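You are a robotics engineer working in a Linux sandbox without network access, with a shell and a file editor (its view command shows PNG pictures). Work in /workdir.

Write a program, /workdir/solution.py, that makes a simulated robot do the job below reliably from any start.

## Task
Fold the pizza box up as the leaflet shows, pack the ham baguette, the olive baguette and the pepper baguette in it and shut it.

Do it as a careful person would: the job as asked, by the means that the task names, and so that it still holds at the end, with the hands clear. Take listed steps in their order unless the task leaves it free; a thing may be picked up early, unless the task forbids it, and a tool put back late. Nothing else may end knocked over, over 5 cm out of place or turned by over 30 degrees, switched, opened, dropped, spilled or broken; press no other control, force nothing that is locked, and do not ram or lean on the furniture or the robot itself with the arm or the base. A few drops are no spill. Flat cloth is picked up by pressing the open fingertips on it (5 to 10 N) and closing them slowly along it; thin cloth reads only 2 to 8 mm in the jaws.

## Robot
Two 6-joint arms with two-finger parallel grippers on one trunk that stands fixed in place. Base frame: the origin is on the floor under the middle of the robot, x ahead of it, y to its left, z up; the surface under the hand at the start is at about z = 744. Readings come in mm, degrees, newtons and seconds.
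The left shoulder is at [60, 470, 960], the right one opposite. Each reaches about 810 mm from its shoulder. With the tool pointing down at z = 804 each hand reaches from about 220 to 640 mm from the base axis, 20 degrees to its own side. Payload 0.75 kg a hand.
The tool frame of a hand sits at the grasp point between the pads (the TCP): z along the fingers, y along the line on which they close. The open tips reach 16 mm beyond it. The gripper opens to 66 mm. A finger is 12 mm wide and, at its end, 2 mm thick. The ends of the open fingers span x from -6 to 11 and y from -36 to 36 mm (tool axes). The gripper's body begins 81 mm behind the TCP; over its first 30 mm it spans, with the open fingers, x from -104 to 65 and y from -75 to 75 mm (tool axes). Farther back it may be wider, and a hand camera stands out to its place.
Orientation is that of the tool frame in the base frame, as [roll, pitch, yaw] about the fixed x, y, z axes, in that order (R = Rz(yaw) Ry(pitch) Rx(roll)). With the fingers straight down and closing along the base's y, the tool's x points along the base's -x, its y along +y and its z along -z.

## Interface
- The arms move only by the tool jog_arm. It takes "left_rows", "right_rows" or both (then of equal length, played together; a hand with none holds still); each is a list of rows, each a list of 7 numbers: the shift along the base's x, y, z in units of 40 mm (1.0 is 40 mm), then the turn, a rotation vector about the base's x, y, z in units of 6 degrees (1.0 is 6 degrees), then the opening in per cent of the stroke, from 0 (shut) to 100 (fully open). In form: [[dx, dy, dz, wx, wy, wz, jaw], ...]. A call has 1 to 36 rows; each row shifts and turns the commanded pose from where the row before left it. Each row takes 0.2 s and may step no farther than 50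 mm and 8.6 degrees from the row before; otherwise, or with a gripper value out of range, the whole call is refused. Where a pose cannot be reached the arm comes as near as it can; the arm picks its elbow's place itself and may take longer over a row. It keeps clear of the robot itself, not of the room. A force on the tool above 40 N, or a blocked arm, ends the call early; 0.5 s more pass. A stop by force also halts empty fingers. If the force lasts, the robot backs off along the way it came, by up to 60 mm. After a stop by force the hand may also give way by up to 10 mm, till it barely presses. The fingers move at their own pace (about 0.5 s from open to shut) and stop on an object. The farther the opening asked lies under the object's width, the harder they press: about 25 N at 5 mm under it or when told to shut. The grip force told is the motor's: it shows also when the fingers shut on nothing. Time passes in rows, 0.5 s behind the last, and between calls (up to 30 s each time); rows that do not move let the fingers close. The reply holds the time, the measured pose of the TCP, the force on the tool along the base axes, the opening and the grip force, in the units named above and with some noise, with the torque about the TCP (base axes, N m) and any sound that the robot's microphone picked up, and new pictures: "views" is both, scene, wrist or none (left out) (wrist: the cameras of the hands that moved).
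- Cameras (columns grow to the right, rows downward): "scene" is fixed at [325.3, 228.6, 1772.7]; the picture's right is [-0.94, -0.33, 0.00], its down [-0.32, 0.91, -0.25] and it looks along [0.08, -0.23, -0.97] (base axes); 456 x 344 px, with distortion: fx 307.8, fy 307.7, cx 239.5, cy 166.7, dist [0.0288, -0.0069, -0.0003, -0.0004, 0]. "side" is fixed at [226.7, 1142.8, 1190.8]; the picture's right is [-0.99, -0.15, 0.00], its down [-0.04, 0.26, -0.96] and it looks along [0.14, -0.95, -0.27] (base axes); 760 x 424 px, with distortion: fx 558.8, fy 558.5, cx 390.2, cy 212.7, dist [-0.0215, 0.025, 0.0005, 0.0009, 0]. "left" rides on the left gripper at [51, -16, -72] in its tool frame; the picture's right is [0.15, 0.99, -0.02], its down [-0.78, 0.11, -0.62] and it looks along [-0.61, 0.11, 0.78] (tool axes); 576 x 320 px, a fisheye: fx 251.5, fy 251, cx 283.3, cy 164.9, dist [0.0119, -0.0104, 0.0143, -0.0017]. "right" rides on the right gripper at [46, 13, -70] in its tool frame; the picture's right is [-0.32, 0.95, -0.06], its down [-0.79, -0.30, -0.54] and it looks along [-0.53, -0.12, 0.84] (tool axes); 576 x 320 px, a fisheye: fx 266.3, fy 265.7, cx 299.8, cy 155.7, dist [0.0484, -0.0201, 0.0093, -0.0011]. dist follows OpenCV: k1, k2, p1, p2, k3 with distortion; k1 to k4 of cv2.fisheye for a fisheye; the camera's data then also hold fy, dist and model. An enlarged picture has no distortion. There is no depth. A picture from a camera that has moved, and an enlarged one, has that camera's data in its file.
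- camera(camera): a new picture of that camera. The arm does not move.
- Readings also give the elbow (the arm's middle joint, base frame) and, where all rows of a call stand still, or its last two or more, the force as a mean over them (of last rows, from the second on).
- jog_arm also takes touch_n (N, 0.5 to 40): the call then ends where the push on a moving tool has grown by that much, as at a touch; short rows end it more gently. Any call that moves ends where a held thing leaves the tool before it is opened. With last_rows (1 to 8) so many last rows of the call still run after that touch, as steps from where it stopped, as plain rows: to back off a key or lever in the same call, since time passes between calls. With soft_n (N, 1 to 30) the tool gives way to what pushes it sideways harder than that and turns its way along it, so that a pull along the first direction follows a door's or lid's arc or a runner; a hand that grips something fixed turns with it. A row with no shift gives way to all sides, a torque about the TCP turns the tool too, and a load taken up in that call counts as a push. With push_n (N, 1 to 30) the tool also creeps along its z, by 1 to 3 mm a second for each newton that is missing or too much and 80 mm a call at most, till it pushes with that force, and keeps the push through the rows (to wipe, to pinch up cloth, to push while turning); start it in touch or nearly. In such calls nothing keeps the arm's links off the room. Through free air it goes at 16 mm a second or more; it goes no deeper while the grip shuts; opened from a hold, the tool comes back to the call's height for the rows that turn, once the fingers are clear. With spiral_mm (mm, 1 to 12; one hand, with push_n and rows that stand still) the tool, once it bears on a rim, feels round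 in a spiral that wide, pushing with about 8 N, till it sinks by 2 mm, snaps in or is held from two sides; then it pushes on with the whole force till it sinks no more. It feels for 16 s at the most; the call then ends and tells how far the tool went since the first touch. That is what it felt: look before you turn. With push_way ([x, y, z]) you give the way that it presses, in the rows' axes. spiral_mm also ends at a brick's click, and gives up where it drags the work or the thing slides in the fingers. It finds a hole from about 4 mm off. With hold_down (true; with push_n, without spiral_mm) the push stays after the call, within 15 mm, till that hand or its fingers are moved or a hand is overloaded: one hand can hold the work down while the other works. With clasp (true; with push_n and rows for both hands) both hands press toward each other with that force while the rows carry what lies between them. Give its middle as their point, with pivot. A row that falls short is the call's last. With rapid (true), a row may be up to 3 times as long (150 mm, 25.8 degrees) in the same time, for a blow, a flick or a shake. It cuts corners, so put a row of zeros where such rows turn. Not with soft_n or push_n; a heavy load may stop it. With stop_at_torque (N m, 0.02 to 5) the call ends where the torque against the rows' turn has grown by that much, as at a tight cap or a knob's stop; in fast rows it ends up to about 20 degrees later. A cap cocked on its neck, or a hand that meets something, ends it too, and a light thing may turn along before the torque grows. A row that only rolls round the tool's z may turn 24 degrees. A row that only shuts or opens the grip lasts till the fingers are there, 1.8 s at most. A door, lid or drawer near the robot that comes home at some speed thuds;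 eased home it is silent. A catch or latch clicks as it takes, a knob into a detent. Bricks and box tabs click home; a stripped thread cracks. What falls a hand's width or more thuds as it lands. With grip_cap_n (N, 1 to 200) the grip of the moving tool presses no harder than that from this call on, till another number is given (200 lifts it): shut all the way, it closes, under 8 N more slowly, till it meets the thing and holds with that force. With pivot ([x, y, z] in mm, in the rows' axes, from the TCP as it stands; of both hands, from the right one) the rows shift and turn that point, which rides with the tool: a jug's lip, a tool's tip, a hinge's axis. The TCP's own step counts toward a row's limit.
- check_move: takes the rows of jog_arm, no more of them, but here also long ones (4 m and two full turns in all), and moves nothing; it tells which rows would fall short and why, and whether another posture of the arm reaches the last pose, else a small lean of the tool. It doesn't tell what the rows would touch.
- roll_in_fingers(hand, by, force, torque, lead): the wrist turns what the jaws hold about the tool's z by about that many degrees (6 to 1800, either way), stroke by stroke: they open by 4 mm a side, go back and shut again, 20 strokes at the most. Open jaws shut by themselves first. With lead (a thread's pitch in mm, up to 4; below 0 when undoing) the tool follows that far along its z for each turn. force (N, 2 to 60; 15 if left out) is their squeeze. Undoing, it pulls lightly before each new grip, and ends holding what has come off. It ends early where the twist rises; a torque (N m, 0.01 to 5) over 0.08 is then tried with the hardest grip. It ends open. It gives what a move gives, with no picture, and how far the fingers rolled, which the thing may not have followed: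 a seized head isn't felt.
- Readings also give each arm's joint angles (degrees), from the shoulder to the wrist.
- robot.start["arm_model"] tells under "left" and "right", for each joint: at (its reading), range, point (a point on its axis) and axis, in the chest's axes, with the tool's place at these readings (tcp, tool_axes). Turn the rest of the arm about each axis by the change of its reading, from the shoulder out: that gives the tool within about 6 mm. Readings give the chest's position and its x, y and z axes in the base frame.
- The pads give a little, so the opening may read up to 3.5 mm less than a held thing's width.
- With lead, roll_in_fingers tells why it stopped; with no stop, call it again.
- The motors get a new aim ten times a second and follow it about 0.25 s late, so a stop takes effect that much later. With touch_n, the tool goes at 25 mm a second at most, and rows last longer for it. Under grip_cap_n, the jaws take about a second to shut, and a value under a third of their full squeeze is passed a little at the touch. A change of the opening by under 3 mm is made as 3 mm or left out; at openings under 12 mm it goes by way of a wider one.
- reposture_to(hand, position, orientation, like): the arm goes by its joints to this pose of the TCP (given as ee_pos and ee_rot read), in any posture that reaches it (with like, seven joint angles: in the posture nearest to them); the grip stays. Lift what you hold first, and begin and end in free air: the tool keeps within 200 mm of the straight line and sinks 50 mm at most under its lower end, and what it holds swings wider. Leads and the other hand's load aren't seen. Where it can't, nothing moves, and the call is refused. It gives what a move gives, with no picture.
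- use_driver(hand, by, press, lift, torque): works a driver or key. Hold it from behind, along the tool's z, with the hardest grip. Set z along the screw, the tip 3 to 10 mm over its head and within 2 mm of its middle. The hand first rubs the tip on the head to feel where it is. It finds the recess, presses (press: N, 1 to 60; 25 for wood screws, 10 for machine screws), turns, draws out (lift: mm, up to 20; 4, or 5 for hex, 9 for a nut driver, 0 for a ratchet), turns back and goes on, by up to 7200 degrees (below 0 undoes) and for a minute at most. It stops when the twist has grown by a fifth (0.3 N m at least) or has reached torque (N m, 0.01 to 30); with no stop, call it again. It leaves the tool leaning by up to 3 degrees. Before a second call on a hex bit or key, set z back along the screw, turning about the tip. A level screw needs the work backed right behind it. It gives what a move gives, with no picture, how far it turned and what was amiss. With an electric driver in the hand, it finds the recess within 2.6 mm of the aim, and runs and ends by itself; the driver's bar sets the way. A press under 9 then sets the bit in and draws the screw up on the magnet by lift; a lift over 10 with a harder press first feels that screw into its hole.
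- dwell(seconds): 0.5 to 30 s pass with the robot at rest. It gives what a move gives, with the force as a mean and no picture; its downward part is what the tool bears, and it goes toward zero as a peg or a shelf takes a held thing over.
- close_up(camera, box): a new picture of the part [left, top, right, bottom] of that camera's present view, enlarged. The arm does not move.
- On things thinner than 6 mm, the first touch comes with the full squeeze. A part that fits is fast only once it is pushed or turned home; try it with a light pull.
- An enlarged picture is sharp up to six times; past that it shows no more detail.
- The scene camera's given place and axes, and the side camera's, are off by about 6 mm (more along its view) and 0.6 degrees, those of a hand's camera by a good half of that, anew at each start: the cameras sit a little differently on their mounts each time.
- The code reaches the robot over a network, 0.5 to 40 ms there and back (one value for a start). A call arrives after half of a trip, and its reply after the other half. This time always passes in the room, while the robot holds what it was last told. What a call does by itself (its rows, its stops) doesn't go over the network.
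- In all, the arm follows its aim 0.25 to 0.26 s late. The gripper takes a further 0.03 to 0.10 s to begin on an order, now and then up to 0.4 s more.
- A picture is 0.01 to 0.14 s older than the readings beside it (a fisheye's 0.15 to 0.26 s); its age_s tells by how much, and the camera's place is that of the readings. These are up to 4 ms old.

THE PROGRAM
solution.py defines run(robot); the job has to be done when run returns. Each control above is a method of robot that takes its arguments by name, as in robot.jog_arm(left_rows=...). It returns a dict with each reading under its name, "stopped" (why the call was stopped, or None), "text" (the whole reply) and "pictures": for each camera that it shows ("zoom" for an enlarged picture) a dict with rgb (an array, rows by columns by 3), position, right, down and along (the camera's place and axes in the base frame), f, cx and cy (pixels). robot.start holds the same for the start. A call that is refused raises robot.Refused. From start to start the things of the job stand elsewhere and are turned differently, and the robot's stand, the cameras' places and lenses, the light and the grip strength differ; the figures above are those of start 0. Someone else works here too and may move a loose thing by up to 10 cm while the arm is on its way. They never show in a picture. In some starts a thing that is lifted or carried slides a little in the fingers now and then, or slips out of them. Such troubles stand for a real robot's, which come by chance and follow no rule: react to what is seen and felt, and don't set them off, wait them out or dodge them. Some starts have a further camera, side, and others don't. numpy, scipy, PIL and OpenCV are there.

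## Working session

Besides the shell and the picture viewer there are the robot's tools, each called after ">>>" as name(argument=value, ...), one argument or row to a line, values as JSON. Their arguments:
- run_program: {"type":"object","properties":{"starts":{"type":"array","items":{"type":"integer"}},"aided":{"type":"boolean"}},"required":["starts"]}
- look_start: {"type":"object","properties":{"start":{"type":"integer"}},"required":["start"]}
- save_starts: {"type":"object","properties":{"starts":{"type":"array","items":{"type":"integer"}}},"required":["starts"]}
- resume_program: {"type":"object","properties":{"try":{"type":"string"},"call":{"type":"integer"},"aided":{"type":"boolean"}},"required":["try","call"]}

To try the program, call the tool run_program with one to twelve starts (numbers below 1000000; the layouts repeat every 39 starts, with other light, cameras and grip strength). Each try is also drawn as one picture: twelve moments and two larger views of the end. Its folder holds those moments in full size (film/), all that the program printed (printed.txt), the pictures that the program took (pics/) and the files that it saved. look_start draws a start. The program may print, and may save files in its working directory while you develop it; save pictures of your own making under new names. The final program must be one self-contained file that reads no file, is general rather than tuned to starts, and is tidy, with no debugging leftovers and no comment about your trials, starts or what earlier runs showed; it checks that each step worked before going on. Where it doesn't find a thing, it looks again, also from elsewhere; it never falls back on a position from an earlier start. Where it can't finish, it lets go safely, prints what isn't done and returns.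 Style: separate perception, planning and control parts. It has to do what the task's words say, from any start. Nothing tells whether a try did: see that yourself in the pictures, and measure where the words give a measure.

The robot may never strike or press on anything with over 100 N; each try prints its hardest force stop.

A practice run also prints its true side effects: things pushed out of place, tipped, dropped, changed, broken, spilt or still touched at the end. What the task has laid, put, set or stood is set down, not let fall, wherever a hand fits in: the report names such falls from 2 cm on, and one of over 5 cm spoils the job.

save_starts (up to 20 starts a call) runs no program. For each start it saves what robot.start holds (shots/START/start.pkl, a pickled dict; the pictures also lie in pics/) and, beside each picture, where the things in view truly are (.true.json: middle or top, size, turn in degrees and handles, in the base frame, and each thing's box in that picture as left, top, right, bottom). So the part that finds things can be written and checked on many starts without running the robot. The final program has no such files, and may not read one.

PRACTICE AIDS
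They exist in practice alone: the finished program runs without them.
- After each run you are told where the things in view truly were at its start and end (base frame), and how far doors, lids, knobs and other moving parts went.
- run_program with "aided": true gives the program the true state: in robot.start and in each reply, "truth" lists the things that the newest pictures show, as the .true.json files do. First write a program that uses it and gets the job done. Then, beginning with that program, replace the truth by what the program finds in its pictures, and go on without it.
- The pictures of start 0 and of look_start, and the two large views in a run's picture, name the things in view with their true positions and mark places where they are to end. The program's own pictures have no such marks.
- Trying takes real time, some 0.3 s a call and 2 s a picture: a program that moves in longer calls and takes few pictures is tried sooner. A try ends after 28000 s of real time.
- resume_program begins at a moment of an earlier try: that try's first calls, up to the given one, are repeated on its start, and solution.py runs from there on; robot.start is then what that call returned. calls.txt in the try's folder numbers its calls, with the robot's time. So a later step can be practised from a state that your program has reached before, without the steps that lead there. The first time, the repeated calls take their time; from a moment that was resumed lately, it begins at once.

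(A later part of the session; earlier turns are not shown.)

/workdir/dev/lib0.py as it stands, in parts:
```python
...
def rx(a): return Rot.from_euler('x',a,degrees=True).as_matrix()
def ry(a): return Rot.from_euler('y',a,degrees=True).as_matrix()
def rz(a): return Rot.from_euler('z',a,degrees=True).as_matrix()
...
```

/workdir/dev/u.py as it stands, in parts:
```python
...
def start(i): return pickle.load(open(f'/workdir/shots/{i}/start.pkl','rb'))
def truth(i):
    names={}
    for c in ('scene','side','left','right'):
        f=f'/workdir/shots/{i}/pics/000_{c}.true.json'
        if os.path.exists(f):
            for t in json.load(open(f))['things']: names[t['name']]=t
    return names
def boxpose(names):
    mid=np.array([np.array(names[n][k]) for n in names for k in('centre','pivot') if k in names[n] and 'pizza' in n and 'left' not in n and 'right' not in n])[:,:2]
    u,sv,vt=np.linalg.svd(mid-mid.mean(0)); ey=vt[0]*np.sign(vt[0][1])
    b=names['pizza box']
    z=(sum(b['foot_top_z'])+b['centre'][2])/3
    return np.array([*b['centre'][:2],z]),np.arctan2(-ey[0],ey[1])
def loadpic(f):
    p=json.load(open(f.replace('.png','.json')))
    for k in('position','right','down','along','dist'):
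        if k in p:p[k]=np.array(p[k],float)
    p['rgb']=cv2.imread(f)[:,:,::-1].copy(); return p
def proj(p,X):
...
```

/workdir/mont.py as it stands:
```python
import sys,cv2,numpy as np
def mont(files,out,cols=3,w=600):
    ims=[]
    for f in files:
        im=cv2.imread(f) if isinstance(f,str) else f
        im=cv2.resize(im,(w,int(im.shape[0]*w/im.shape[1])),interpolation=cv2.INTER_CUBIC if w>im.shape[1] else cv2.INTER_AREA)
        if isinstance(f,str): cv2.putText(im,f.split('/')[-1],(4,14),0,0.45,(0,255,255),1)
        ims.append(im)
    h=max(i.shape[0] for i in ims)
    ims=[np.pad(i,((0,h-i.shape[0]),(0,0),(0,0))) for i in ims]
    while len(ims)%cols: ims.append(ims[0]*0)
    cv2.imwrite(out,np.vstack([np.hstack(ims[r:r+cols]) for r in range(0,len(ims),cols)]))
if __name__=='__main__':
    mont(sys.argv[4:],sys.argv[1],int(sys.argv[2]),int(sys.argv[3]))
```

```bash
cd /workdir; ls runs; ls runs/*4_start12; cat > /tmp/a.py <<'E'
from dev.u import *
from dev.lib0 import *
import glob
L=pickle.load(open(sorted(glob.glob('runs/*/log.pkl'))[-1],'rb'))
for l in L[:45]+L[72:100]:
    h='right'
    p,R=l['cmd'][h]; Rm=Rot.from_euler('xyz',l[h+'_ee_rot'],degrees=True).as_matrix()
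    print(l['n'],l['time'],p,np.array(l[h+'_ee_pos'])-p,np.degrees(Rot.from_matrix(Rm@R.T).as_rotvec()),l[h+'_contact_force'],l[h+'_grip_width'],len(l.get('truth',[])))
E
./py /tmp/a.py
```

```text
003_start12
004_start12
calls.txt
film
film.png
log.pkl
pics
printed.txt
solution.py
0 0.0 [284.3 -52.8 958.4] [0. 0. 0.] [0. 0. 0.] [-0.6, 0.1, -0.4] 66.0 16
1 4.4 [ 418.7 -221.1  797.5] [-0.7  2.4  8.4] [-0.1  1.6 -0.1] [2.5, 2.2, 4.4] 66.0 16
2 5.1 [ 418.7 -221.1  797.5] [-0.7  2.5  8.4] [-0.1  1.6 -0.1] [1.9, 2.0, 3.8] 66.0 16
3 5.9 [ 418.7 -221.1  797.5] [-0.7  2.4  8.4] [-0.1  1.6 -0.1] [2.4, 1.9, 4.7] 66.0 16
4 6.6 [ 418.7 -221.1  797.5] [-0.7  2.4  8.4] [-0.1  1.6 -0.1] [2.6, 2.6, 4.9] 66.0 16
5 7.3 [ 418.7 -221.1  798.5] [-0.7  1.6  7.1] [-0.1  1.6 -0.1] [2.7, 2.1, 4.8] 66.0 16
6 8.1 [ 418.7 -221.1  799.5] [-0.7  1.6  6.1] [-0.1  1.6 -0.1] [0.9, 0.5, 2.5] 66.0 16
7 8.8 [ 418.7 -221.1  800.5] [-0.9  1.4  5.1] [-0.1  1.7 -0.1] [-0.5, -0.2, 0.4] 66.0 16
8 9.6 [ 418.7 -221.1  801.5] [-1.   1.3  4.1] [-0.2  1.8 -0.1] [-0.3, 0.5, 1.1] 66.0 16
9 10.3 [ 418.7 -221.1  802.5] [-2.1  0.6  3.2] [-0.4  2.  -0.1] [-2.2, -1.8, -0.2] 66.0 16
10 11.1 [ 418.7 -221.1  803.5] [-2.4  0.4  2.2] [-0.4  2.1 -0.1] [-1.2, -0.3, -1.2] 66.0 16
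11 11.8 [ 418.7 -221.1  804.5] [-2.5  0.4  1.2] [-0.4  2.1 -0.1] [0.3, 0.1, -0.5] 66.0 16
12 12.6 [ 418.7 -221.1  805.5] [-2.7  0.4 -0. ] [-0.5  2.2 -0.1] [0.4, 0.5, -1.5] 66.0 16
13 13.3 [ 418.7 -221.1  804.5] [-2.7  0.4  1. ] [-0.5  2.2 -0.1] [1.7, 1.6, -0.5] 66.0 16
14 14.1 [ 418.7 -221.1  803.5] [-2.7  0.4  2. ] [-0.5  2.2 -0.1] [2.9, 1.7, 0.1] 66.0 16
15 14.8 [ 418.7 -221.1  802.5] [-2.7  0.4  3. ] [-0.5  2.2 -0.1] [3.8, 2.4, 1.9] 66.0 16
16 15.6 [ 418.7 -221.1  801.5] [-2.7  0.4  4. ] [-0.5  2.2 -0.1] [3.4, 2.5, 1.9] 66.0 16
17 16.3 [ 418.7 -221.1  800.5] [-2.3  0.7  4.9] [-0.4  2.1 -0.1] [3.2, 3.0, 2.2] 66.0 16
18 17.1 [ 418.7 -221.1  799.5] [-1.9  0.8  6.1] [-0.4  2.  -0.1] [1.1, 1.5, 3.2] 66.0 16
19 17.8 [ 418.7 -221.1  798.5] [-1.1  1.3  7.2] [-0.2  1.8 -0.1] [2.1, 1.8, 4.7] 66.0 16
20 18.5 [ 418.7 -221.1  797.5] [-1.   1.3  8.2] [-0.2  1.8 -0.1] [1.8, 1.7, 4.3] 66.0 16
21 19.3 [ 419.7 -221.1  797.5] [-1.8  1.1  7.3] [-0.2  1.8 -0.1] [-0.9, -0.9, 4.2] 66.0 16
22 20.0 [ 420.7 -221.1  797.5] [-2.8  0.3  6.3] [-0.3  1.9 -0.1] [-4.9, -2.4, 3.6] 66.0 16
23 20.8 [ 421.7 -221.1  797.5] [-3.8 -0.2  5.6] [-0.3  1.9 -0.1] [-7.7, -5.5, 3.2] 66.0 16
24 21.5 [ 422.7 -221.1  797.5] [-4.6 -0.6  5. ] [-0.4  2.  -0.1] [-11.7, -6.5, 2.2] 66.0 16
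25 22.3 [ 423.7 -221.1  797.5] [-4.  -0.3  5.1] [-0.3  1.9 -0.1] [-10.5, -6.8, 2.3] 66.0 16
26 23.0 [ 424.7 -221.1  797.5] [-4.7 -0.6  4.8] [-0.4  2.  -0.1] [-11.0, -7.1, 0.9] 66.0 16
27 23.8 [ 425.7 -221.1  797.5] [-4.  -1.2  5.4] [-0.3  1.9 -0.1] [-10.2, -6.2, 1.7] 66.0 16
28 24.5 [ 426.7 -221.1  797.5] [-4.2 -0.9  4.7] [-0.3  1.9 -0.1] [-11.1, -6.8, 1.9] 66.0 16
29 25.2 [ 425.7 -221.1  797.5] [-3.3 -0.9  4.7] [-0.4  2.  -0.1] [-11.3, -6.9, 2.1] 66.0 16
30 26.0 [ 424.7 -221.1  797.5] [-2.3 -0.9  4.7] [-0.4  2.  -0.1] [-4.8, -3.5, 2.2] 66.0 16
31 26.7 [ 423.7 -221.1  797.5] [-1.3 -1.   4.7] [-0.4  2.  -0.1] [-0.6, -0.7, 2.0] 66.0 16
32 27.5 [ 422.7 -221.1  797.5] [-0.4 -0.8  4.7] [-0.4  2.  -0.1] [-0.2, -1.7, 1.5] 66.0 16
33 28.2 [ 421.7 -221.1  797.5] [ 0.5 -0.7  4.7] [-0.4  2.   0. ] [5.3, 2.8, 2.0] 66.0 16
34 29.0 [ 420.7 -221.1  797.5] [-0.5 -0.5  3.6] [-0.5  2.2  0. ] [6.1, 2.9, 1.6] 66.0 16
35 29.7 [ 419.7 -221.1  797.5] [-0.2 -0.8  2.8] [-0.5  2.2  0. ] [5.4, 3.6, 2.3] 66.0 16
36 30.5 [ 418.7 -221.1  797.5] [-0.5 -1.4  2. ] [-0.6  2.4  0. ] [6.9, 3.8, 0.7] 66.0 16
37 36.4 [413.2 -83.2 852.8] [ -1.9  -3.5 -14.1] [-1.5  0.7 -0.4] [11.6, 8.8, -4.4] 66.0 16
38 37.2 [413.2 -83.2 852.8] [ -1.9  -3.5 -14.1] [-1.5  0.7 -0.4] [11.5, 9.5, -4.8] 66.0 16
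39 37.9 [413.2 -83.2 852.8] [ -1.9  -3.5 -14.1] [-1.5  0.7 -0.4] [11.5, 8.2, -5.2] 66.0 16
40 38.7 [413.2 -83.2 852.8] [ -1.9  -3.5 -14.1] [-1.5  0.7 -0.4] [11.5, 9.0, -4.6] 66.0 16
41 39.4 [413.2 -83.2 853.8] [ -1.9  -3.7 -14.4] [-1.5  0.6 -0.4] [8.7, 7.1, -5.1] 66.0 16
42 40.2 [413.2 -83.2 854.8] [ -1.9  -3.7 -15.2] [-1.5  0.7 -0.5] [8.2, 5.6, -5.9] 66.0 16
43 40.9 [413.2 -83.2 855.8] [ -1.4  -3.7 -15.2] [-1.5  0.6 -0.5] [6.1, 4.6, -6.3] 66.0 16
44 41.6 [413.2 -83.2 856.8] [ -1.9  -3.6 -15.5] [-1.6  0.6 -0.5] [5.3, 4.3, -6.8] 66.0 16
72 62.5 [413.2 -83.2 852.8] [ 0.3 -2.6 -5.5] [-1.  -0.1 -0.3] [9.1, 5.9, -0.4] 66.0 16
73 66.1 [ 458.3 -291.9  873.3] [-0.9  0.2 -7.5] [ 0.6  2.2 -0.3] [11.2, 6.2, -4.6] 0.0 16
74 68.2 [ 357.9 -175.2  796.1] [ 2.  -1.2  8.6] [0.8 1.1 0. ] [0.8, 0.0, 4.7] 65.7 16
75 70.2 [ 414.8 -186.9  902.7] [-0.4  0.3 -8.5] [-0.5  2.7  0.9] [11.1, 7.8, -1.9] 65.7 16
76 73.1 [ 427.9 -185.3  807.9] [-2.6 -2.6  4.2] [0.5 0.1 0.5] [-8.6, -6.9, 1.9] 0.0 16
77 75.3 [391.5 -35.2 895.7] [ 1.  -2.3  0.8] [ 0.8  0.3 -0. ] [-10.1, -13.9, -2.0] 66.0 16
78 77.8 [ 411.  -200.6  836.1] [-2.4 -1.7 -8.7] [-0.5  2.5  0.6] [8.0, 8.5, -5.2] 66.0 16
79 81.6 [319.1 -52.2 879.6] [-0.  -3.3  2.8] [-0.3 -1.1 -0. ] [-7.4, -12.6, -1.3] 0.0 16
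80 84.2 [ 364.5 -256.9  842.5] [-1.5 -1.7 -3.9] [-1.2 -0.1  0.4] [7.5, 8.3, -3.9] 65.7 16
81 88.7 [ 376.8 -242.4  803. ] [-2.6 -2.5  5.5] [ 0.7  1.5 -0.1] [-8.5, -7.9, 2.4] 65.7 16
82 91.8 [339.9 -19.4 833.2] [-0.5 -3.5  0.4] [-1.4  2.  -0.1] [-4.6, -7.7, 2.3] 0.0 16
83 93.2 [383.3 -15.6 848. ] [ -3.   -3.4 -15.3] [-2.9  2.8  0.2] [10.4, 13.1, -1.4] 66.0 16
84 96.0 [ 474.8 -164.   876.4] [ -3.6  -0.3 -15.8] [-1.1  3.4  0.6] [7.7, 6.4, -5.6] 66.0 16
85 97.9 [378.6 -81.7 871.2] [ 0.4 -1.9 -9.5] [-1.4  2.6  0.2] [6.5, 11.3, -1.8] 0.0 16
86 100.5 [470.9 -11.6 794.6] [-3.6 -1.3 -0.1] [-1.4  1.9  0.9] [-17.5, -14.0, 2.3] 65.7 16
87 105.2 [330.8 -10.2 890.9] [ -0.1  -2.2 -15.2] [-0.9  0.4  0.1] [6.6, 9.7, -3.9] 65.7 16
88 110.0 [448.3 -24.9 822.3] [-4.1 -1.6  1.2] [-1.2  2.3  0.4] [-12.3, -15.1, 0.2] 0.0 16
89 115.9 [311.3 -82.4 860.6] [ -1.2  -3.  -11.4] [-1.7 -0.3  0.5] [9.2, 13.2, -2.5] 66.0 16
90 117.9 [ 440.4 -148.2  895.2] [-2.8 -1.5  1.5] [-0.2 -0.8  0.3] [-10.5, -7.5, -1.1] 66.0 16
91 120.2 [ 366.  -172.9  899.3] [-0.6 -1.5 -7.5] [-0.2  0.9  0.1] [9.5, 8.4, -1.8] 0.0 16
92 122.6 [ 463.9 -234.2  806.7] [-4.4 -0.9  3.7] [1.1 1.3 0.5] [-11.4, -6.6, 1.5] 66.0 16
93 124.3 [ 449.7 -133.9  824.7] [-1.1 -3.2  2.5] [0.8 1.5 0.4] [-11.7, -8.5, 0.8] 66.0 16
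94 128.3 [ 476.6 -191.2  853.8] [ -4.7   0.6 -13.9] [-0.7  0.8  0.6] [13.1, 7.2, -3.6] 0.0 16
95 133.8 [377.2 -29.  797.7] [-1.2 -4.3  2. ] [-1.1  2.2  0.5] [-5.5, -9.8, 2.8] 65.7 16
96 136.0 [ 305.8 -192.5  801.6] [-1.9 -0.7 -2.9] [-0.9  2.4  0.8] [5.2, 7.6, -5.9] 65.7 16
97 139.1 [ 300. -450.  950.] [-1.2  3.9  0.1] [0.9 1.1 1.1] [-1.4, 0.6, -6.9] 65.7 16
98 142.5 [ 300. -450.  950.] [-1.5  3.4  0.4] [1.  1.2 0.9] [1.0, 0.8, -7.4] 65.7 16
99 143.2 [ 300. -450.  950.] [-1.5  3.4  0.4] [1.  1.2 0.9] [1.2, 1.8, -6.9] 65.7 16
```

```bash
cd /workdir; cat > dev/kin0.py <<'E'
SH={'left':np.array([60.,470,960]),'right':np.array([60.,-470,960])}
SG={'left':-1,'right':1}
def fk(h,q):
    R=rz(q[0])@ry(q[1]); p=SH[h]+R@[60,0,300]; R=R@ry(q[2]-90); p=p+R@[300,0,0]
    R=R@rx(q[3])@ry(q[4])@rx(q[5]); p=p+R@[199.8,0,0]
    return p,R@ry(90)
def qof(h,r):
    a=np.array(r[h+'_joint angles'])[[0,1,3,4,5,6]]; return a*np.array([SG[h],1,1,SG[h],1,SG[h]])
def ik(h,p,R,near):
    w=p-199.8*R[:,2]-SH[h]; q0=np.degrees(np.arctan2(w[1],w[0])); r=np.hypot(w[0],w[1]); d=np.hypot(r,w[2]); L=np.hypot(60,300)
    a=np.degrees(np.arccos(np.clip((L*L+d*d-9e4)/(2*L*d),-1,1))); e=np.degrees(np.arccos(np.clip((L*L+9e4-d*d)/(2*L*300),-1,1)))
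    off=np.degrees(np.arctan(.2)); q1=90-np.degrees(np.arctan2(w[2],r))-a-off; q2=180-e+off
    M=(rz(q0)@ry(q1+q2-90)).T@R@ry(-90)
    q3,q4,q5=Rot.from_matrix(M).as_euler('XYX',degrees=True)
    c=[np.array([q0,q1,q2,q3,q4,q5]),np.array([q0,q1,q2,q3+180,-q4,q5+180])]
    c=[near+(q-near+180)%360-180 for q in c]
    return min(c,key=lambda q:np.abs(q-near).sum())
E
cat > /tmp/a.py <<'E'
from dev.u import *
from dev.lib0 import *
exec(open('dev/kin0.py').read())
np.set_printoptions(precision=2)
import glob
L=pickle.load(open(sorted(glob.glob('runs/*/log.pkl'))[-1],'rb'))
for h,ls in(('right',L[:3]+L[8:37:2]+L[72:97]),):
  qp=0
  for l in ls:
    q=qof(h,l); pf,Rf=fk(h,q)
    p,R=l['cmd'][h]; Rm=Rot.from_euler('xyz',l[h+'_ee_rot'],degrees=True).as_matrix()
    qc=ik(h,p,R,q); qm=ik(h,np.array(l[h+'_ee_pos']),Rm,q)
    print(l['n'],np.round(np.abs(qm-q).max(),2),np.round(qc).astype(int),np.round(qc-qp,1),qm-qc); qp=qc
for i in range(6):
    s=start(i);print([s[h+k] for h in('left','right') for k in('_ee_rot','_contact_force')])
E
./py /tmp/a.py | tr -s ' '
```

```text
0 0.12 [62 25 74 0 82 62] [61.7 24.9 74.5 0.1 81.5 61.7] [0. 0. 0. 0. 0. 0.]
1 0.13 [ 35 30 99 0 50 -83] [ -27. 5.6 24.6 0.2 -31.5 -144.6] [-0.1 -0.15 -1.76 1.07 3.3 -0.63]
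2 0.12 [ 35 30 99 0 50 -83] [0. 0. 0. 0. 0. 0.] [-0.08 -0.14 -1.77 1.07 3.31 -0.62]
8 0.1 [ 35 30 99 0 51 -83] [ 0. -0.5 -0.1 -0. 0.6 0. ] [-0.16 0.34 -1.61 0.98 2.88 -0.64]
10 0.15 [ 35 30 99 0 51 -83] [ 0. -0.2 -0.1 -0. 0.3 0. ] [-0.17 0.53 -1.49 1.04 2.96 -0.69]
12 0.13 [ 35 29 99 0 51 -83] [ 0. -0.2 -0.1 -0. 0.3 0. ] [-0.16 0.8 -1.45 1.05 2.75 -0.68]
14 0.13 [ 35 30 99 0 51 -83] [ 0. 0.2 0.1 0. -0.3 -0. ] [-0.16 0.57 -1.51 1.05 3.04 -0.68]
16 0.13 [ 35 30 99 0 51 -83] [ 0. 0.2 0.1 0. -0.3 -0. ] [-0.16 0.33 -1.56 1.05 3.33 -0.68]
18 0.09 [ 35 30 99 0 50 -83] [ 0. 0.2 0.1 0. -0.3 -0. ] [-0.16 0.11 -1.67 1.02 3.46 -0.66]
20 0.1 [ 35 30 99 0 50 -83] [ 0. 0.2 0. 0. -0.3 -0. ] [-0.16 -0.14 -1.72 0.98 3.47 -0.63]
22 0.14 [ 34 31 99 0 50 -83] [-0.1 0.2 -0.4 0. 0.2 -0.1] [-0.14 -0.17 -1.2 0.99 3.08 -0.62]
24 0.09 [ 34 31 98 0 50 -83] [-0.1 0.2 -0.5 0. 0.2 -0.1] [-0.11 -0.21 -0.81 1.02 2.92 -0.62]
26 0.07 [ 34 31 98 0 51 -83] [-0.1 0.2 -0.5 0. 0.2 -0.1] [-0.1 -0.19 -0.78 1.01 2.89 -0.6 ]
28 0.12 [ 34 31 97 0 51 -83] [-0.1 0.2 -0.5 0. 0.2 -0.1] [-0.16 -0.19 -0.76 0.99 2.76 -0.65]
30 0.08 [ 34 31 98 0 51 -83] [ 0.1 -0.2 0.5 -0. -0.2 0.1] [-0.31 0.09 -1.29 1. 3.11 -0.8 ]
32 0.09 [ 34 31 98 0 50 -83] [ 0.1 -0.2 0.5 -0. -0.2 0.1] [-0.44 0.33 -1.73 1. 3.32 -0.93]
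34 0.13 [ 34 31 99 0 50 -83] [ 0.1 -0.2 0.5 -0. -0.2 0.1] [-0.41 0.57 -1.91 1.03 3.46 -1.02]
36 0.11 [ 35 30 99 0 50 -83] [ 0.1 -0.2 0.4 -0. -0.2 0.1] [-0.52 0.78 -1.91 1.07 3.45 -1.16]
72 0.18 [41 29 95 29 37 73] [ 6.6 -1.8 -4.2 28.2 -12.8 156. ] [ 0.08 0.41 0.18 -1.3 -0.36 1.05]
73 0.14 [ 23 20 99 4 56 -12] [-18.7 -8.2 4.3 -24.7 19.1 -84.9] [-0.59 1.59 -0.95 1.66 1.26 -1.06]
74 0.2 [ 44 27 107 2 43 -31] [ 21.5 6.3 7.4 -2.2 -13.1 -19.3] [-0.97 -0.87 -0.59 1.94 1.8 -2.26]
75 0.11 [ 34 10 114 23 31 -52] [-10.5 -16.3 6.9 20.9 -12.5 -20.8] [-0.64 1.88 -1.5 1.39 2.68 -1.65]
76 0.11 [ 37 25 110 3 23 35] [ 3.6 14.5 -3.1 -19.7 -7.6 87. ] [-0.38 -1.12 1.01 1.92 -0.1 -2.37]
77 0.05 [52 35 71 2 64 35] [ 14.9 10. -39.9 -1.2 40.9 -0.5] [-0.54 -0.59 0.97 0.92 -0.8 -0.79]
78 0.16 [ 44 18 116 -34 27 10] [ -8.2 -16.4 45.7 -35.5 -37.3 -24.6] [-0.71 1.13 -0.63 4.88 0.41 -5.47]
79 0.16 [56 29 84 5 62 84] [ 12.4 10.1 -31.8 39.1 34.9 74.3] [ 0.24 -0.94 0.98 -1.25 -0.44 0.74]
80 0.14 [ 42 8 130 -32 25 124] [-14.4 -20.4 45.6 -37.3 -36.4 39.7] [ 0.46 0.58 0.24 -2.09 0.32 1.6 ]
81 0.12 [ 39 17 124 -17 24 -16] [ -2.7 9.4 -6.2 14.6 -1.6 -139.6] [-0.87 -1.22 0.12 4.86 1.3 -5.01]
82 0.21 [ 58 41 71 1 65 -86] [ 18.7 23.6 -52.6 18.3 41. -70.3] [-0.51 0.88 -1.78 0.98 3.18 -0.75]
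83 0.1 [ 54 39 73 3 56 -102] [ -4.3 -1.9 1.3 2.7 -8.8 -15.7] [-0.18 2.9 -2.75 0.55 3.88 -0.37]
84 0.22 [ 36 28 88 1 50 -58] [-17.5 -11.4 14.9 -2.4 -5.9 43.6] [-0.28 2.59 -1.7 1.53 2.55 -1.51]
85 0.11 [ 58 25 98 -31 42 -18] [ 22.3 -3.2 10.2 -31.7 -8.1 40.2] [-0.8 1.51 -1.44 3.56 1.4 -3.89]
86 0.12 [ 41 55 56 25 56 -110] [-16.9 30.7 -42.1 56. 14.4 -92.2] [ 0.01 1.08 -2.46 -0.56 3.7 0.91]
87 0.16 [60 25 91 -2 39 55] [ 18.4 -30.2 35.8 -27. -17.3 164.9] [-0.12 1.4 0.61 -0.01 -1.05 -0.24]
88 0.18 [ 49 46 66 -2 52 -84] [ -10.4 20.7 -25.3 -0.7 13.2 -139.4] [-0.14 0.61 -1.89 1.33 3.65 -1.12]
89 0.2 [57 28 90 0 62 96] [ 7.4 -18.1 23.5 2.6 9.9 181. ] [ 0.43 1.25 0.3 -1.33 -0.25 0.6 ]
90 0.18 [40 31 76 1 71 86] [-17.1 3.5 -13.2 0.8 8.8 -10.7] [ 0.35 -1.01 1.43 -0.73 -0.87 0.25]
91 0.11 [ 48 11 110 -11 45 62] [ 8. -20.2 33.2 -12.2 -25.8 -23.7] [-0.33 0.81 0.29 0.7 -0.44 -0.71]
92 0.11 [ 30 30 98 2 43 -13] [-18.1 19.1 -11.5 13. -1.6 -74.9] [-0.59 -0.75 0.47 2.51 0.98 -2.66]
93 0.23 [ 38 35 86 9 50 -33] [ 8.4 4.7 -12.4 7.2 6.3 -20.6] [-0.89 -0.25 -0.02 2.11 1.32 -2.16]
94 0.14 [29 28 92 15 47 57] [-8.7 -6.7 6.7 6.3 -3.1 90.4] [ 0.38 1.26 0.67 0.04 -0.88 -0.44]
95 0.08 [ 56 36 92 -9 27 -57] [ 26.4 8.3 -0.3 -24.5 -19.1 -114.4] [-0.75 -0.22 -0.82 4.03 2.96 -4.36]
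96 0.15 [ 53 15 129 -27 20 -12] [ -2.6 -21.3 37.3 -17.8 -7.5 45.6] [-0.75 0.66 -1.12 7.06 1.64 -8.07]
[[179.6, -0.6, 180.0], [0.2, 0.1, -0.2], [-179.3, -0.4, -179.9], [-0.2, -1.2, 0.0]]
[[179.9, -0.6, 179.9], [-0.8, 0.5, 0.6], [-179.2, -0.4, -179.9], [-0.3, -0.7, -0.8]]
[[179.5, -0.5, -180.0], [0.3, -0.3, -0.2], [-179.6, -0.3, -180.0], [0.3, 0.3, 0.3]]
[[179.7, -0.3, 179.9], [-0.5, 0.2, -0.8], [-179.3, -0.6, -179.9], [-0.2, -0.3, 1.0]]
[[179.1, -0.5, 179.9], [0.1, 0.9, -0.2], [-179.9, -0.6, -179.9], [0.4, -0.6, -1.4]]
[[179.6, -0.6, 179.9], [-0.4, 0.2, -0.6], [-179.3, -0.5, -179.9], [-0.4, -0.7, -0.5]]
```

```bash
cd /workdir; P=runs/004_start12/pics; python3 mont.py /tmp/m.png 3 576 $P/001_right.png $P/037_right.png $P/073_right.png $P/07[4-6]_right.png $(ls $P/1*_left.png | sed -n '3,5p')
```

```text
[ WARN:0@0.014] global loadsave.cpp:275 findDecoder imread_('runs/004_start12/pics/037_right.png'): can't open/read file: check file path/integrity
Traceback (most recent call last):
  File "/workdir/mont.py", line 14, in <module>
    mont(sys.argv[4:],sys.argv[1],int(sys.argv[2]),int(sys.argv[3]))
    ~~~~^^^^^^^^^^^^^^^^^^^^^^^^^^^^^^^^^^^^^^^^^^^^^^^^^^^^^^^^^^^^
  File "/workdir/mont.py", line 6, in mont
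    im=cv2.resize(im,(w,int(im.shape[0]*w/im.shape[1])),interpolation=cv2.INTER_CUBIC if w>im.shape[1] else cv2.INTER_AREA)
                            ^^^^^^^^
AttributeError: 'NoneType' object has no attribute 'shape'
```

View /tmp/m.png

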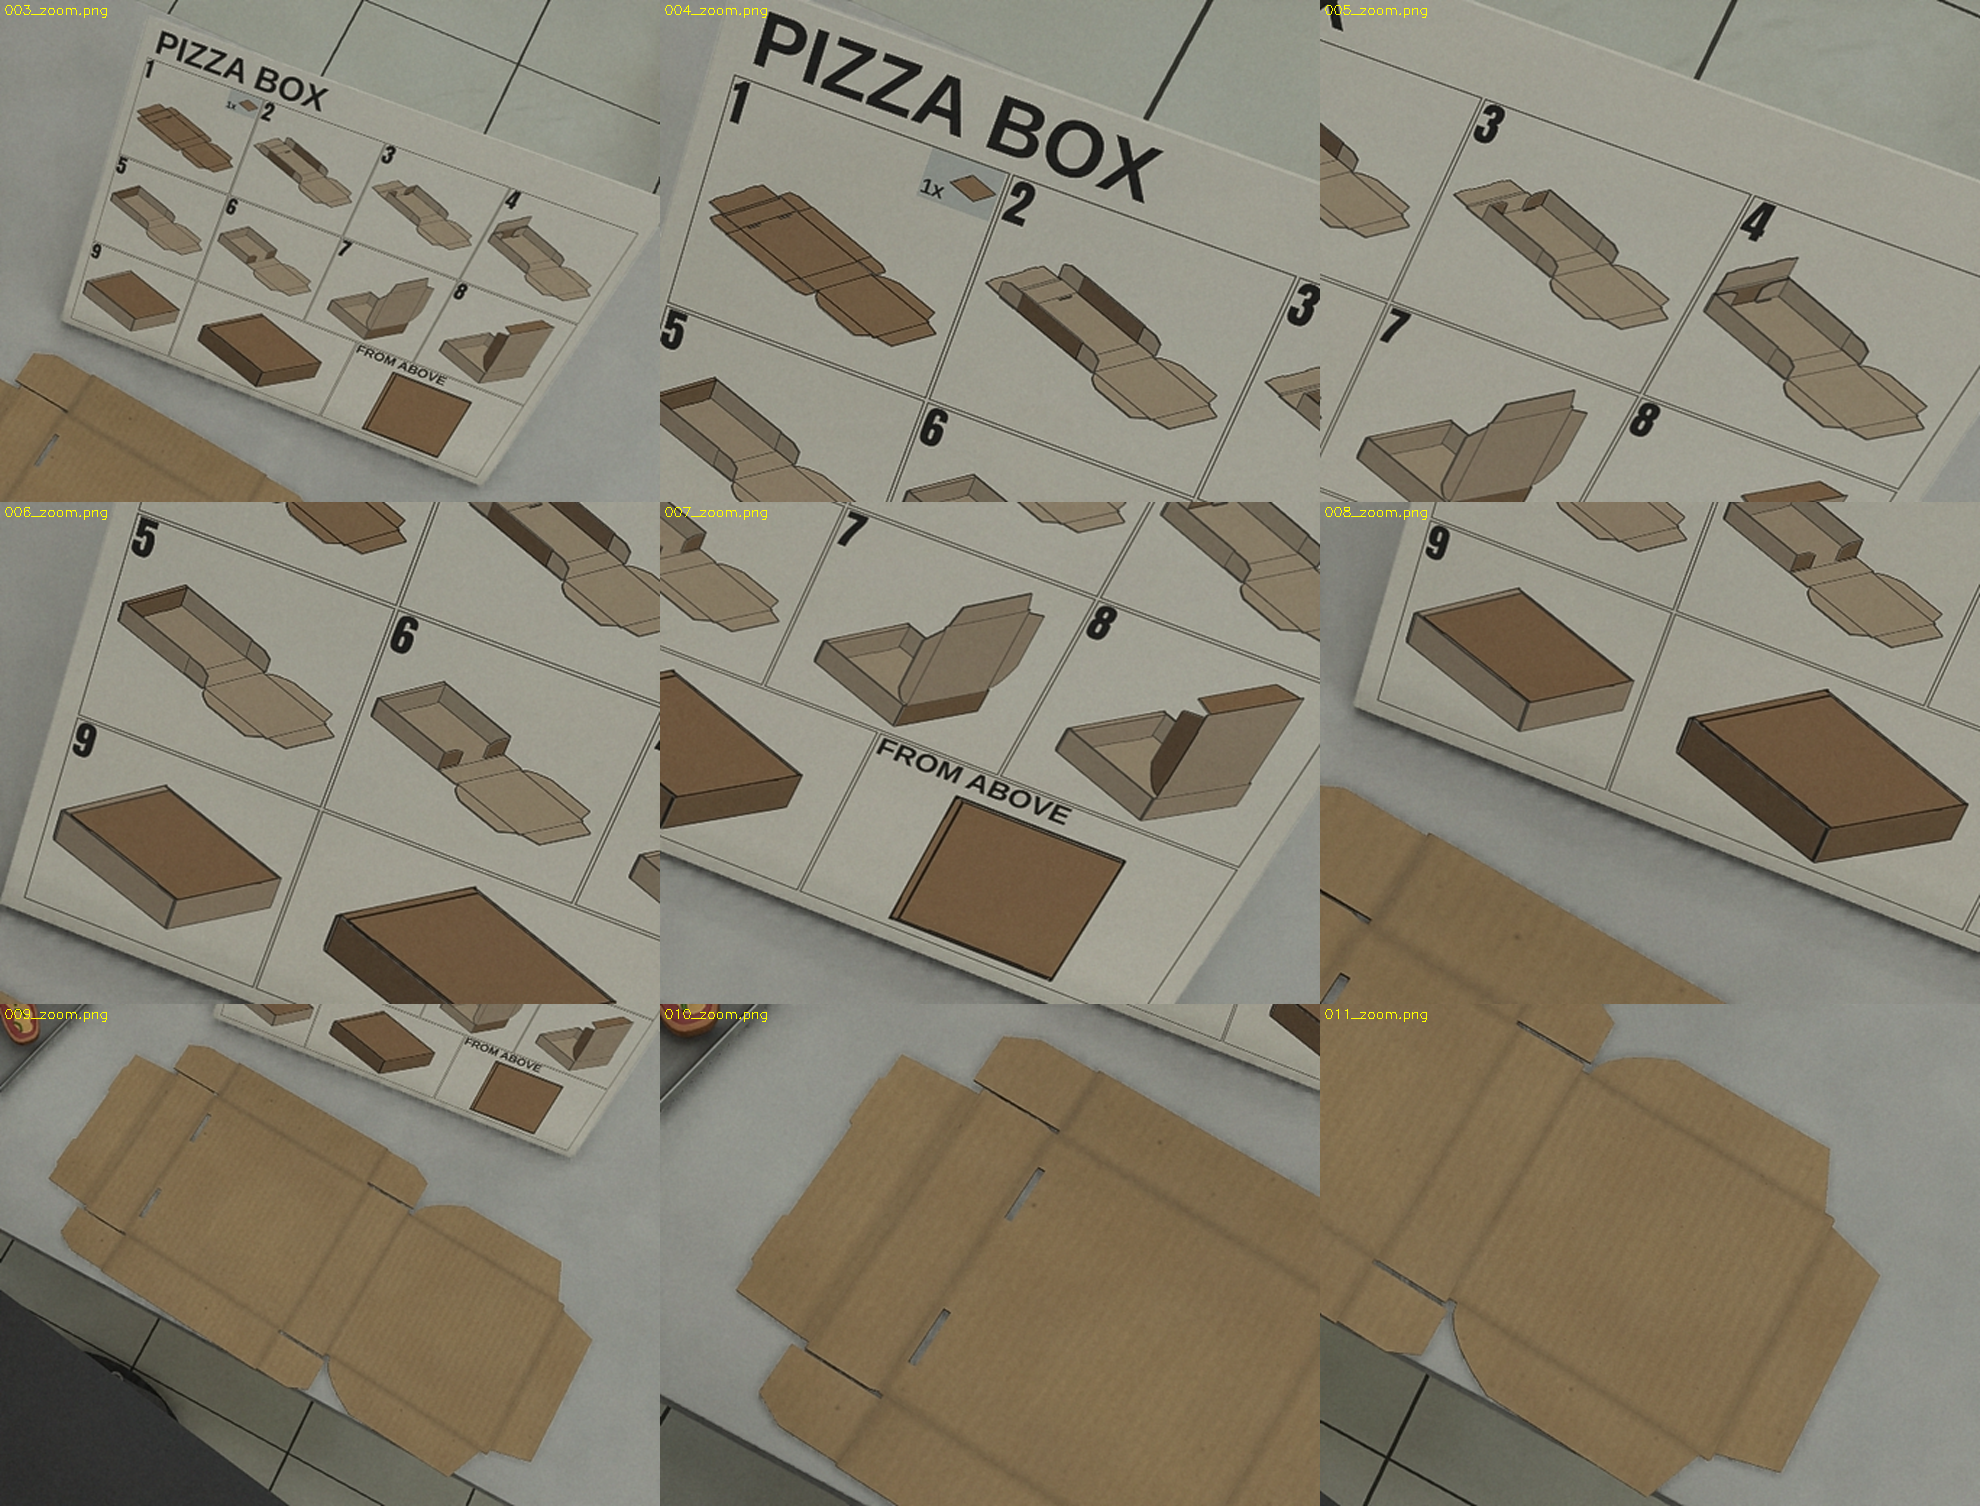

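```bash
cd /workdir; cat > py <<'E'
#!/bin/bash
rm -f /tmp/m.png
PYTHONPATH=/workdir:/workdir/dev:$PYTHONPATH exec python3 "$@"
E
P=runs/004_start12/pics; ls $P | grep png | tr '\n' ' '; ./py mont.py /tmp/m.png 3 576 $(ls $P/*_right.png | sed -n '2,7p') $(ls $P/*_left.png | sed -n '3,5p')
```

```text
000_left.png 000_right.png 000_scene.png 000_side.png 001_right.png 042_right.png 084_right.png 085_right.png 087_right.png 088_right.png 089_right.png 091_right.png 092_right.png 094_right.png 095_right.png 097_right.png 098_right.png 099_right.png 101_right.png 102_right.png 103_right.png 105_right.png 106_right.png 108_right.png 109_right.png 110_right.png 112_right.png 113_right.png 114_right.png 116_right.png 118_left.png 158_left.png 197_left.png 198_left.png 199_left.png 201_left.png 202_left.png 203_left.png 204_left.png 206_left.png 207_left.png 208_left.png 209_left.png 211_left.png 212_left.png 213_left.png 214_left.png 215_left.png 216_left.png 217_left.png 218_left.png 220_left.png 221_left.png 222_left.png 223_left.png 224_left.png 
```

View /tmp/m.png

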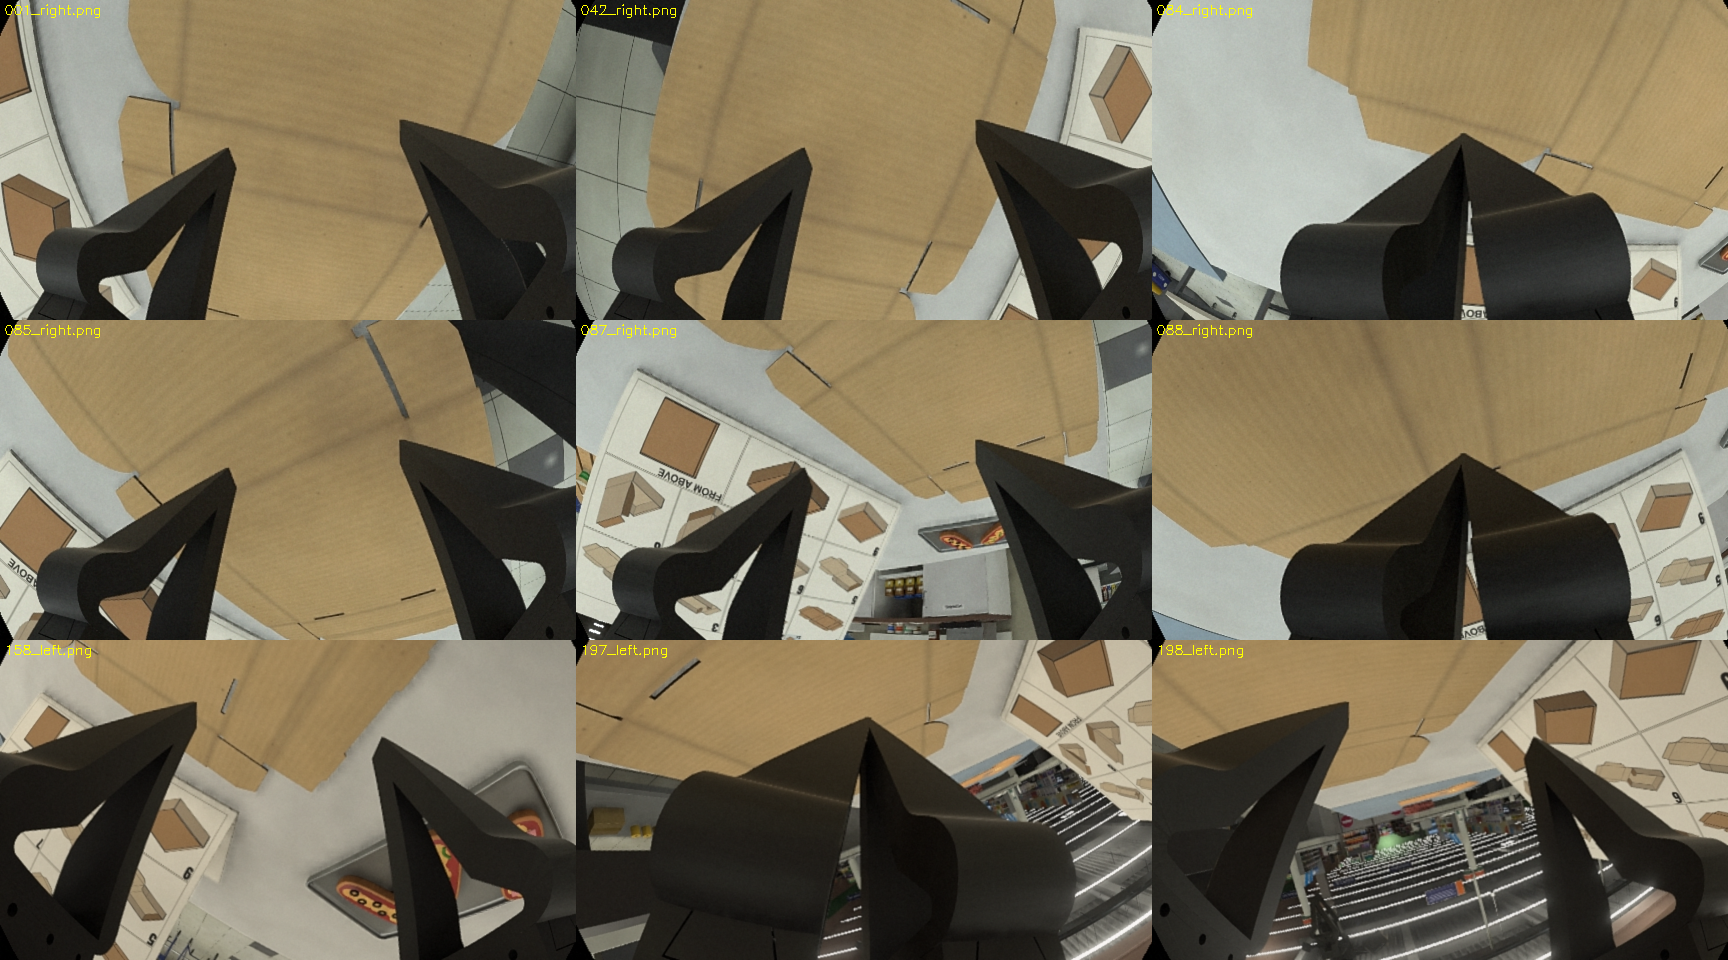

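```bash
cd /workdir; cat > dev/fit0.py <<'E'
from dev.u import *
from dev.lib0 import *
from scipy.optimize import least_squares
from scipy.ndimage import map_coordinates
import glob
exec(open('/workdir/dev/kin0.py').read())
np.set_printoptions(precision=2)
HALF=[[(0,196.4),(33,196.4)],[(36,199.2),(66,199.2)],[(69,196.4),(86,196.4),(88.5,156)],[(96,152.3),(128,152.3),(137.9,132.5),(137.9,95)],[(139.5,92),(139.5,-92)],[(137.9,-95),(137.9,-129),(128,-147.5),(100,-147.5)],[(102.5,-156.5),(112,-166.5),(120.5,-180),(127.2,-194),(127.2,-304.3),(89,-318)],[(81,-329),(70.7,-365.3),(0,-365.3)]]
def outline(step=4):
    P=[];N=[]
    for c in HALF:
        for a,b in zip(c,c[1:]):
            a,b=np.array(a),np.array(b); L=np.linalg.norm(b-a); n=max(1,int(L/step)); t=(b-a)/L
            for i in range(n):
                for s in(1,-1):
                    p=a+(b-a)*(i+.5)/n; P.append([s*p[0],p[1],0]); N.append([-s*t[1],t[0],0])
    return np.array(P),np.array(N)
OP,ON=outline()
def samp(im,uv): return map_coordinates(im,[uv[...,1],uv[...,0]],order=1,cval=np.nan)
def moved(p,x,piv):
    R=Rot.from_rotvec(np.radians(x[3:])).as_matrix(); q=dict(p)
    q['position']=piv+R@(p['position']-piv)+x[:3]
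    for k in('right','down','along'): q[k]=R@p[k]
    return q
def match(p,P,N,rng,H=1.6):
    im=cv2.GaussianBlur(p['rgb'].astype('f4'),(0,0),0.7); ch=(im[...,0]-im[...,2])/(im[...,0]+im[...,2]+10); lum=im.max(2)
    vis=((p['position']-P)*N).sum(1)>0
    X=P+np.outer(np.where(vis,-H,H),[0,0,1]); T=np.cross(N,[0,0,1])
    u=proj(p,X); t=proj(p,X+T)-u; n=np.c_[t[:,1],-t[:,0]]; n/=np.linalg.norm(n,axis=1)[:,None]; n*=np.sign(((proj(p,X+N)-u)*n).sum(1))[:,None]
    s=np.arange(-rng-3,rng+3.01,.5); uv=u[:,None]+s[None,:,None]*n[:,None]
    c=samp(ch,uv); l=samp(lum,uv)
    g=(c[:,4:-8]-c[:,8:-4]); ok=(c[:,:-12]>.15)&(c[:,12:]<.1)&(l[:,12:]>70)&(l[:,:-12]>60)
    g=np.nan_to_num(g); sc=np.where(ok,g,0)*(1-.3*(s[6:-6]/rng)**2); k=np.clip(sc.argmax(1),1,g.shape[1]-2); i=np.arange(len(k)); good=sc[i,k]>.05
    a,b,cc=g[i,k-1],g[i,k],g[i,k+1]; d=s[6:-6][k]+np.clip(.25*(a-cc)/np.minimum(a-2*b+cc,-1e-6),-.5,.5)
    return X[good],(u+d[:,None]*n)[good],n[good]
def pnp(p,o,a,piv,x0=np.zeros(6)):
    P=OP@rz(np.degrees(a)).T+o;N=ON@rz(np.degrees(a)).T; x=x0.copy()
    for rng in(30,20,12,6,3,3):
        X,u,n=match(moved(p,x,piv),P,N,rng)
        f=lambda x:np.r_[((proj(moved(p,x,piv),X)-u)*n).sum(1),(x-x0)*[.1,.1,.1,.2,.2,.2]*rng/6]
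        r=least_squares(f,x,loss='cauchy',f_scale=rng/5); x=r.x
    sd=np.sqrt(np.diag(np.linalg.inv(r.jac.T@r.jac+1e-9*np.eye(6))))
    return x,sd,np.median(np.abs(r.fun)),(X,u,n)
E
cat > /tmp/a.py <<'E'
from dev.fit0 import *
L=pickle.load(open('runs/004_start12/log.pkl','rb'));o,a=boxpose(truth(12))
out={}
for h in('right','left'):
    ls=[l for l in L if l['kw'].get('views') and h+'_rows' in l['kw']]; fs=sorted(glob.glob(f'runs/004_start12/pics/*_{h}.png'))[1:]
    out[h]=[]
    for l,f in zip(ls,fs):
        p=loadpic(f); tp=np.array(l[h+'_ee_pos']); R=Rot.from_euler('xyz',l[h+'_ee_rot'],degrees=True).as_matrix()
        x,sd,res,m=pnp(p,o,a,tp); p.pop('rgb'); out[h].append((l,p,x,sd,m))
        if sd[:3].max()<1: print(l['n'],np.round(qof(h,l)).astype(int),np.round(x,1),'tool',np.round(R.T@x[3:],1),'sd',np.round([sd[:3].max(),res],2),len(m[0]))
pickle.dump(out,open('/tmp/pnp.pkl','wb'))
E
./py /tmp/a.py | tr -s ' '
```

```text
75 [ 33 12 112 24 33 -54] [-5.9 11. 2.8 -2.6 -1.8 0.4] tool [ 2.1 1.7 -1.7] sd [1. 0.13] 186
79 [56 28 85 4 61 85] [ 4.4 1.4 0. -2.3 -4.7 -0.8] tool [-0.4 -5.3 0.2] sd [0.81 0.13] 166
80 [ 42 9 130 -34 26 125] [-0.1 8.3 7.8 -0.3 -2.8 2.1] tool [-2.5 -1.1 -2.1] sd [0.81 0.18] 143
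81 [ 38 16 124 -13 25 -21] [-4.1 16.5 4.4 -0.9 -2.9 1.7] tool [ 2.7 -0.5 -2.1] sd [0.5 0.12] 211
87 [60 27 92 -2 38 54] [-1.6 8.3 3.5 -0.9 -3.6 0.1] tool [ 1.1 -3.3 -1.5] sd [0.85 0.12] 138
92 [ 29 29 98 4 44 -15] [ 2. 11.1 1.9 -3. -3.2 0.5] tool [ 4.3 -0.4 -1.1] sd [0.76 0.16] 118
96 [ 52 16 128 -20 22 -20] [-7.6 16.9 4.1 -0.1 -2.4 2. ] tool [ 2.1 -0.4 -2.3] sd [0.52 0.14] 217
178 [-50 65 15 -12 104 88] [ 4.7 9. -4.5 3.8 -2.1 1. ] tool [ 1.4 3.9 -1.6] sd [0.9 0.18] 202
```

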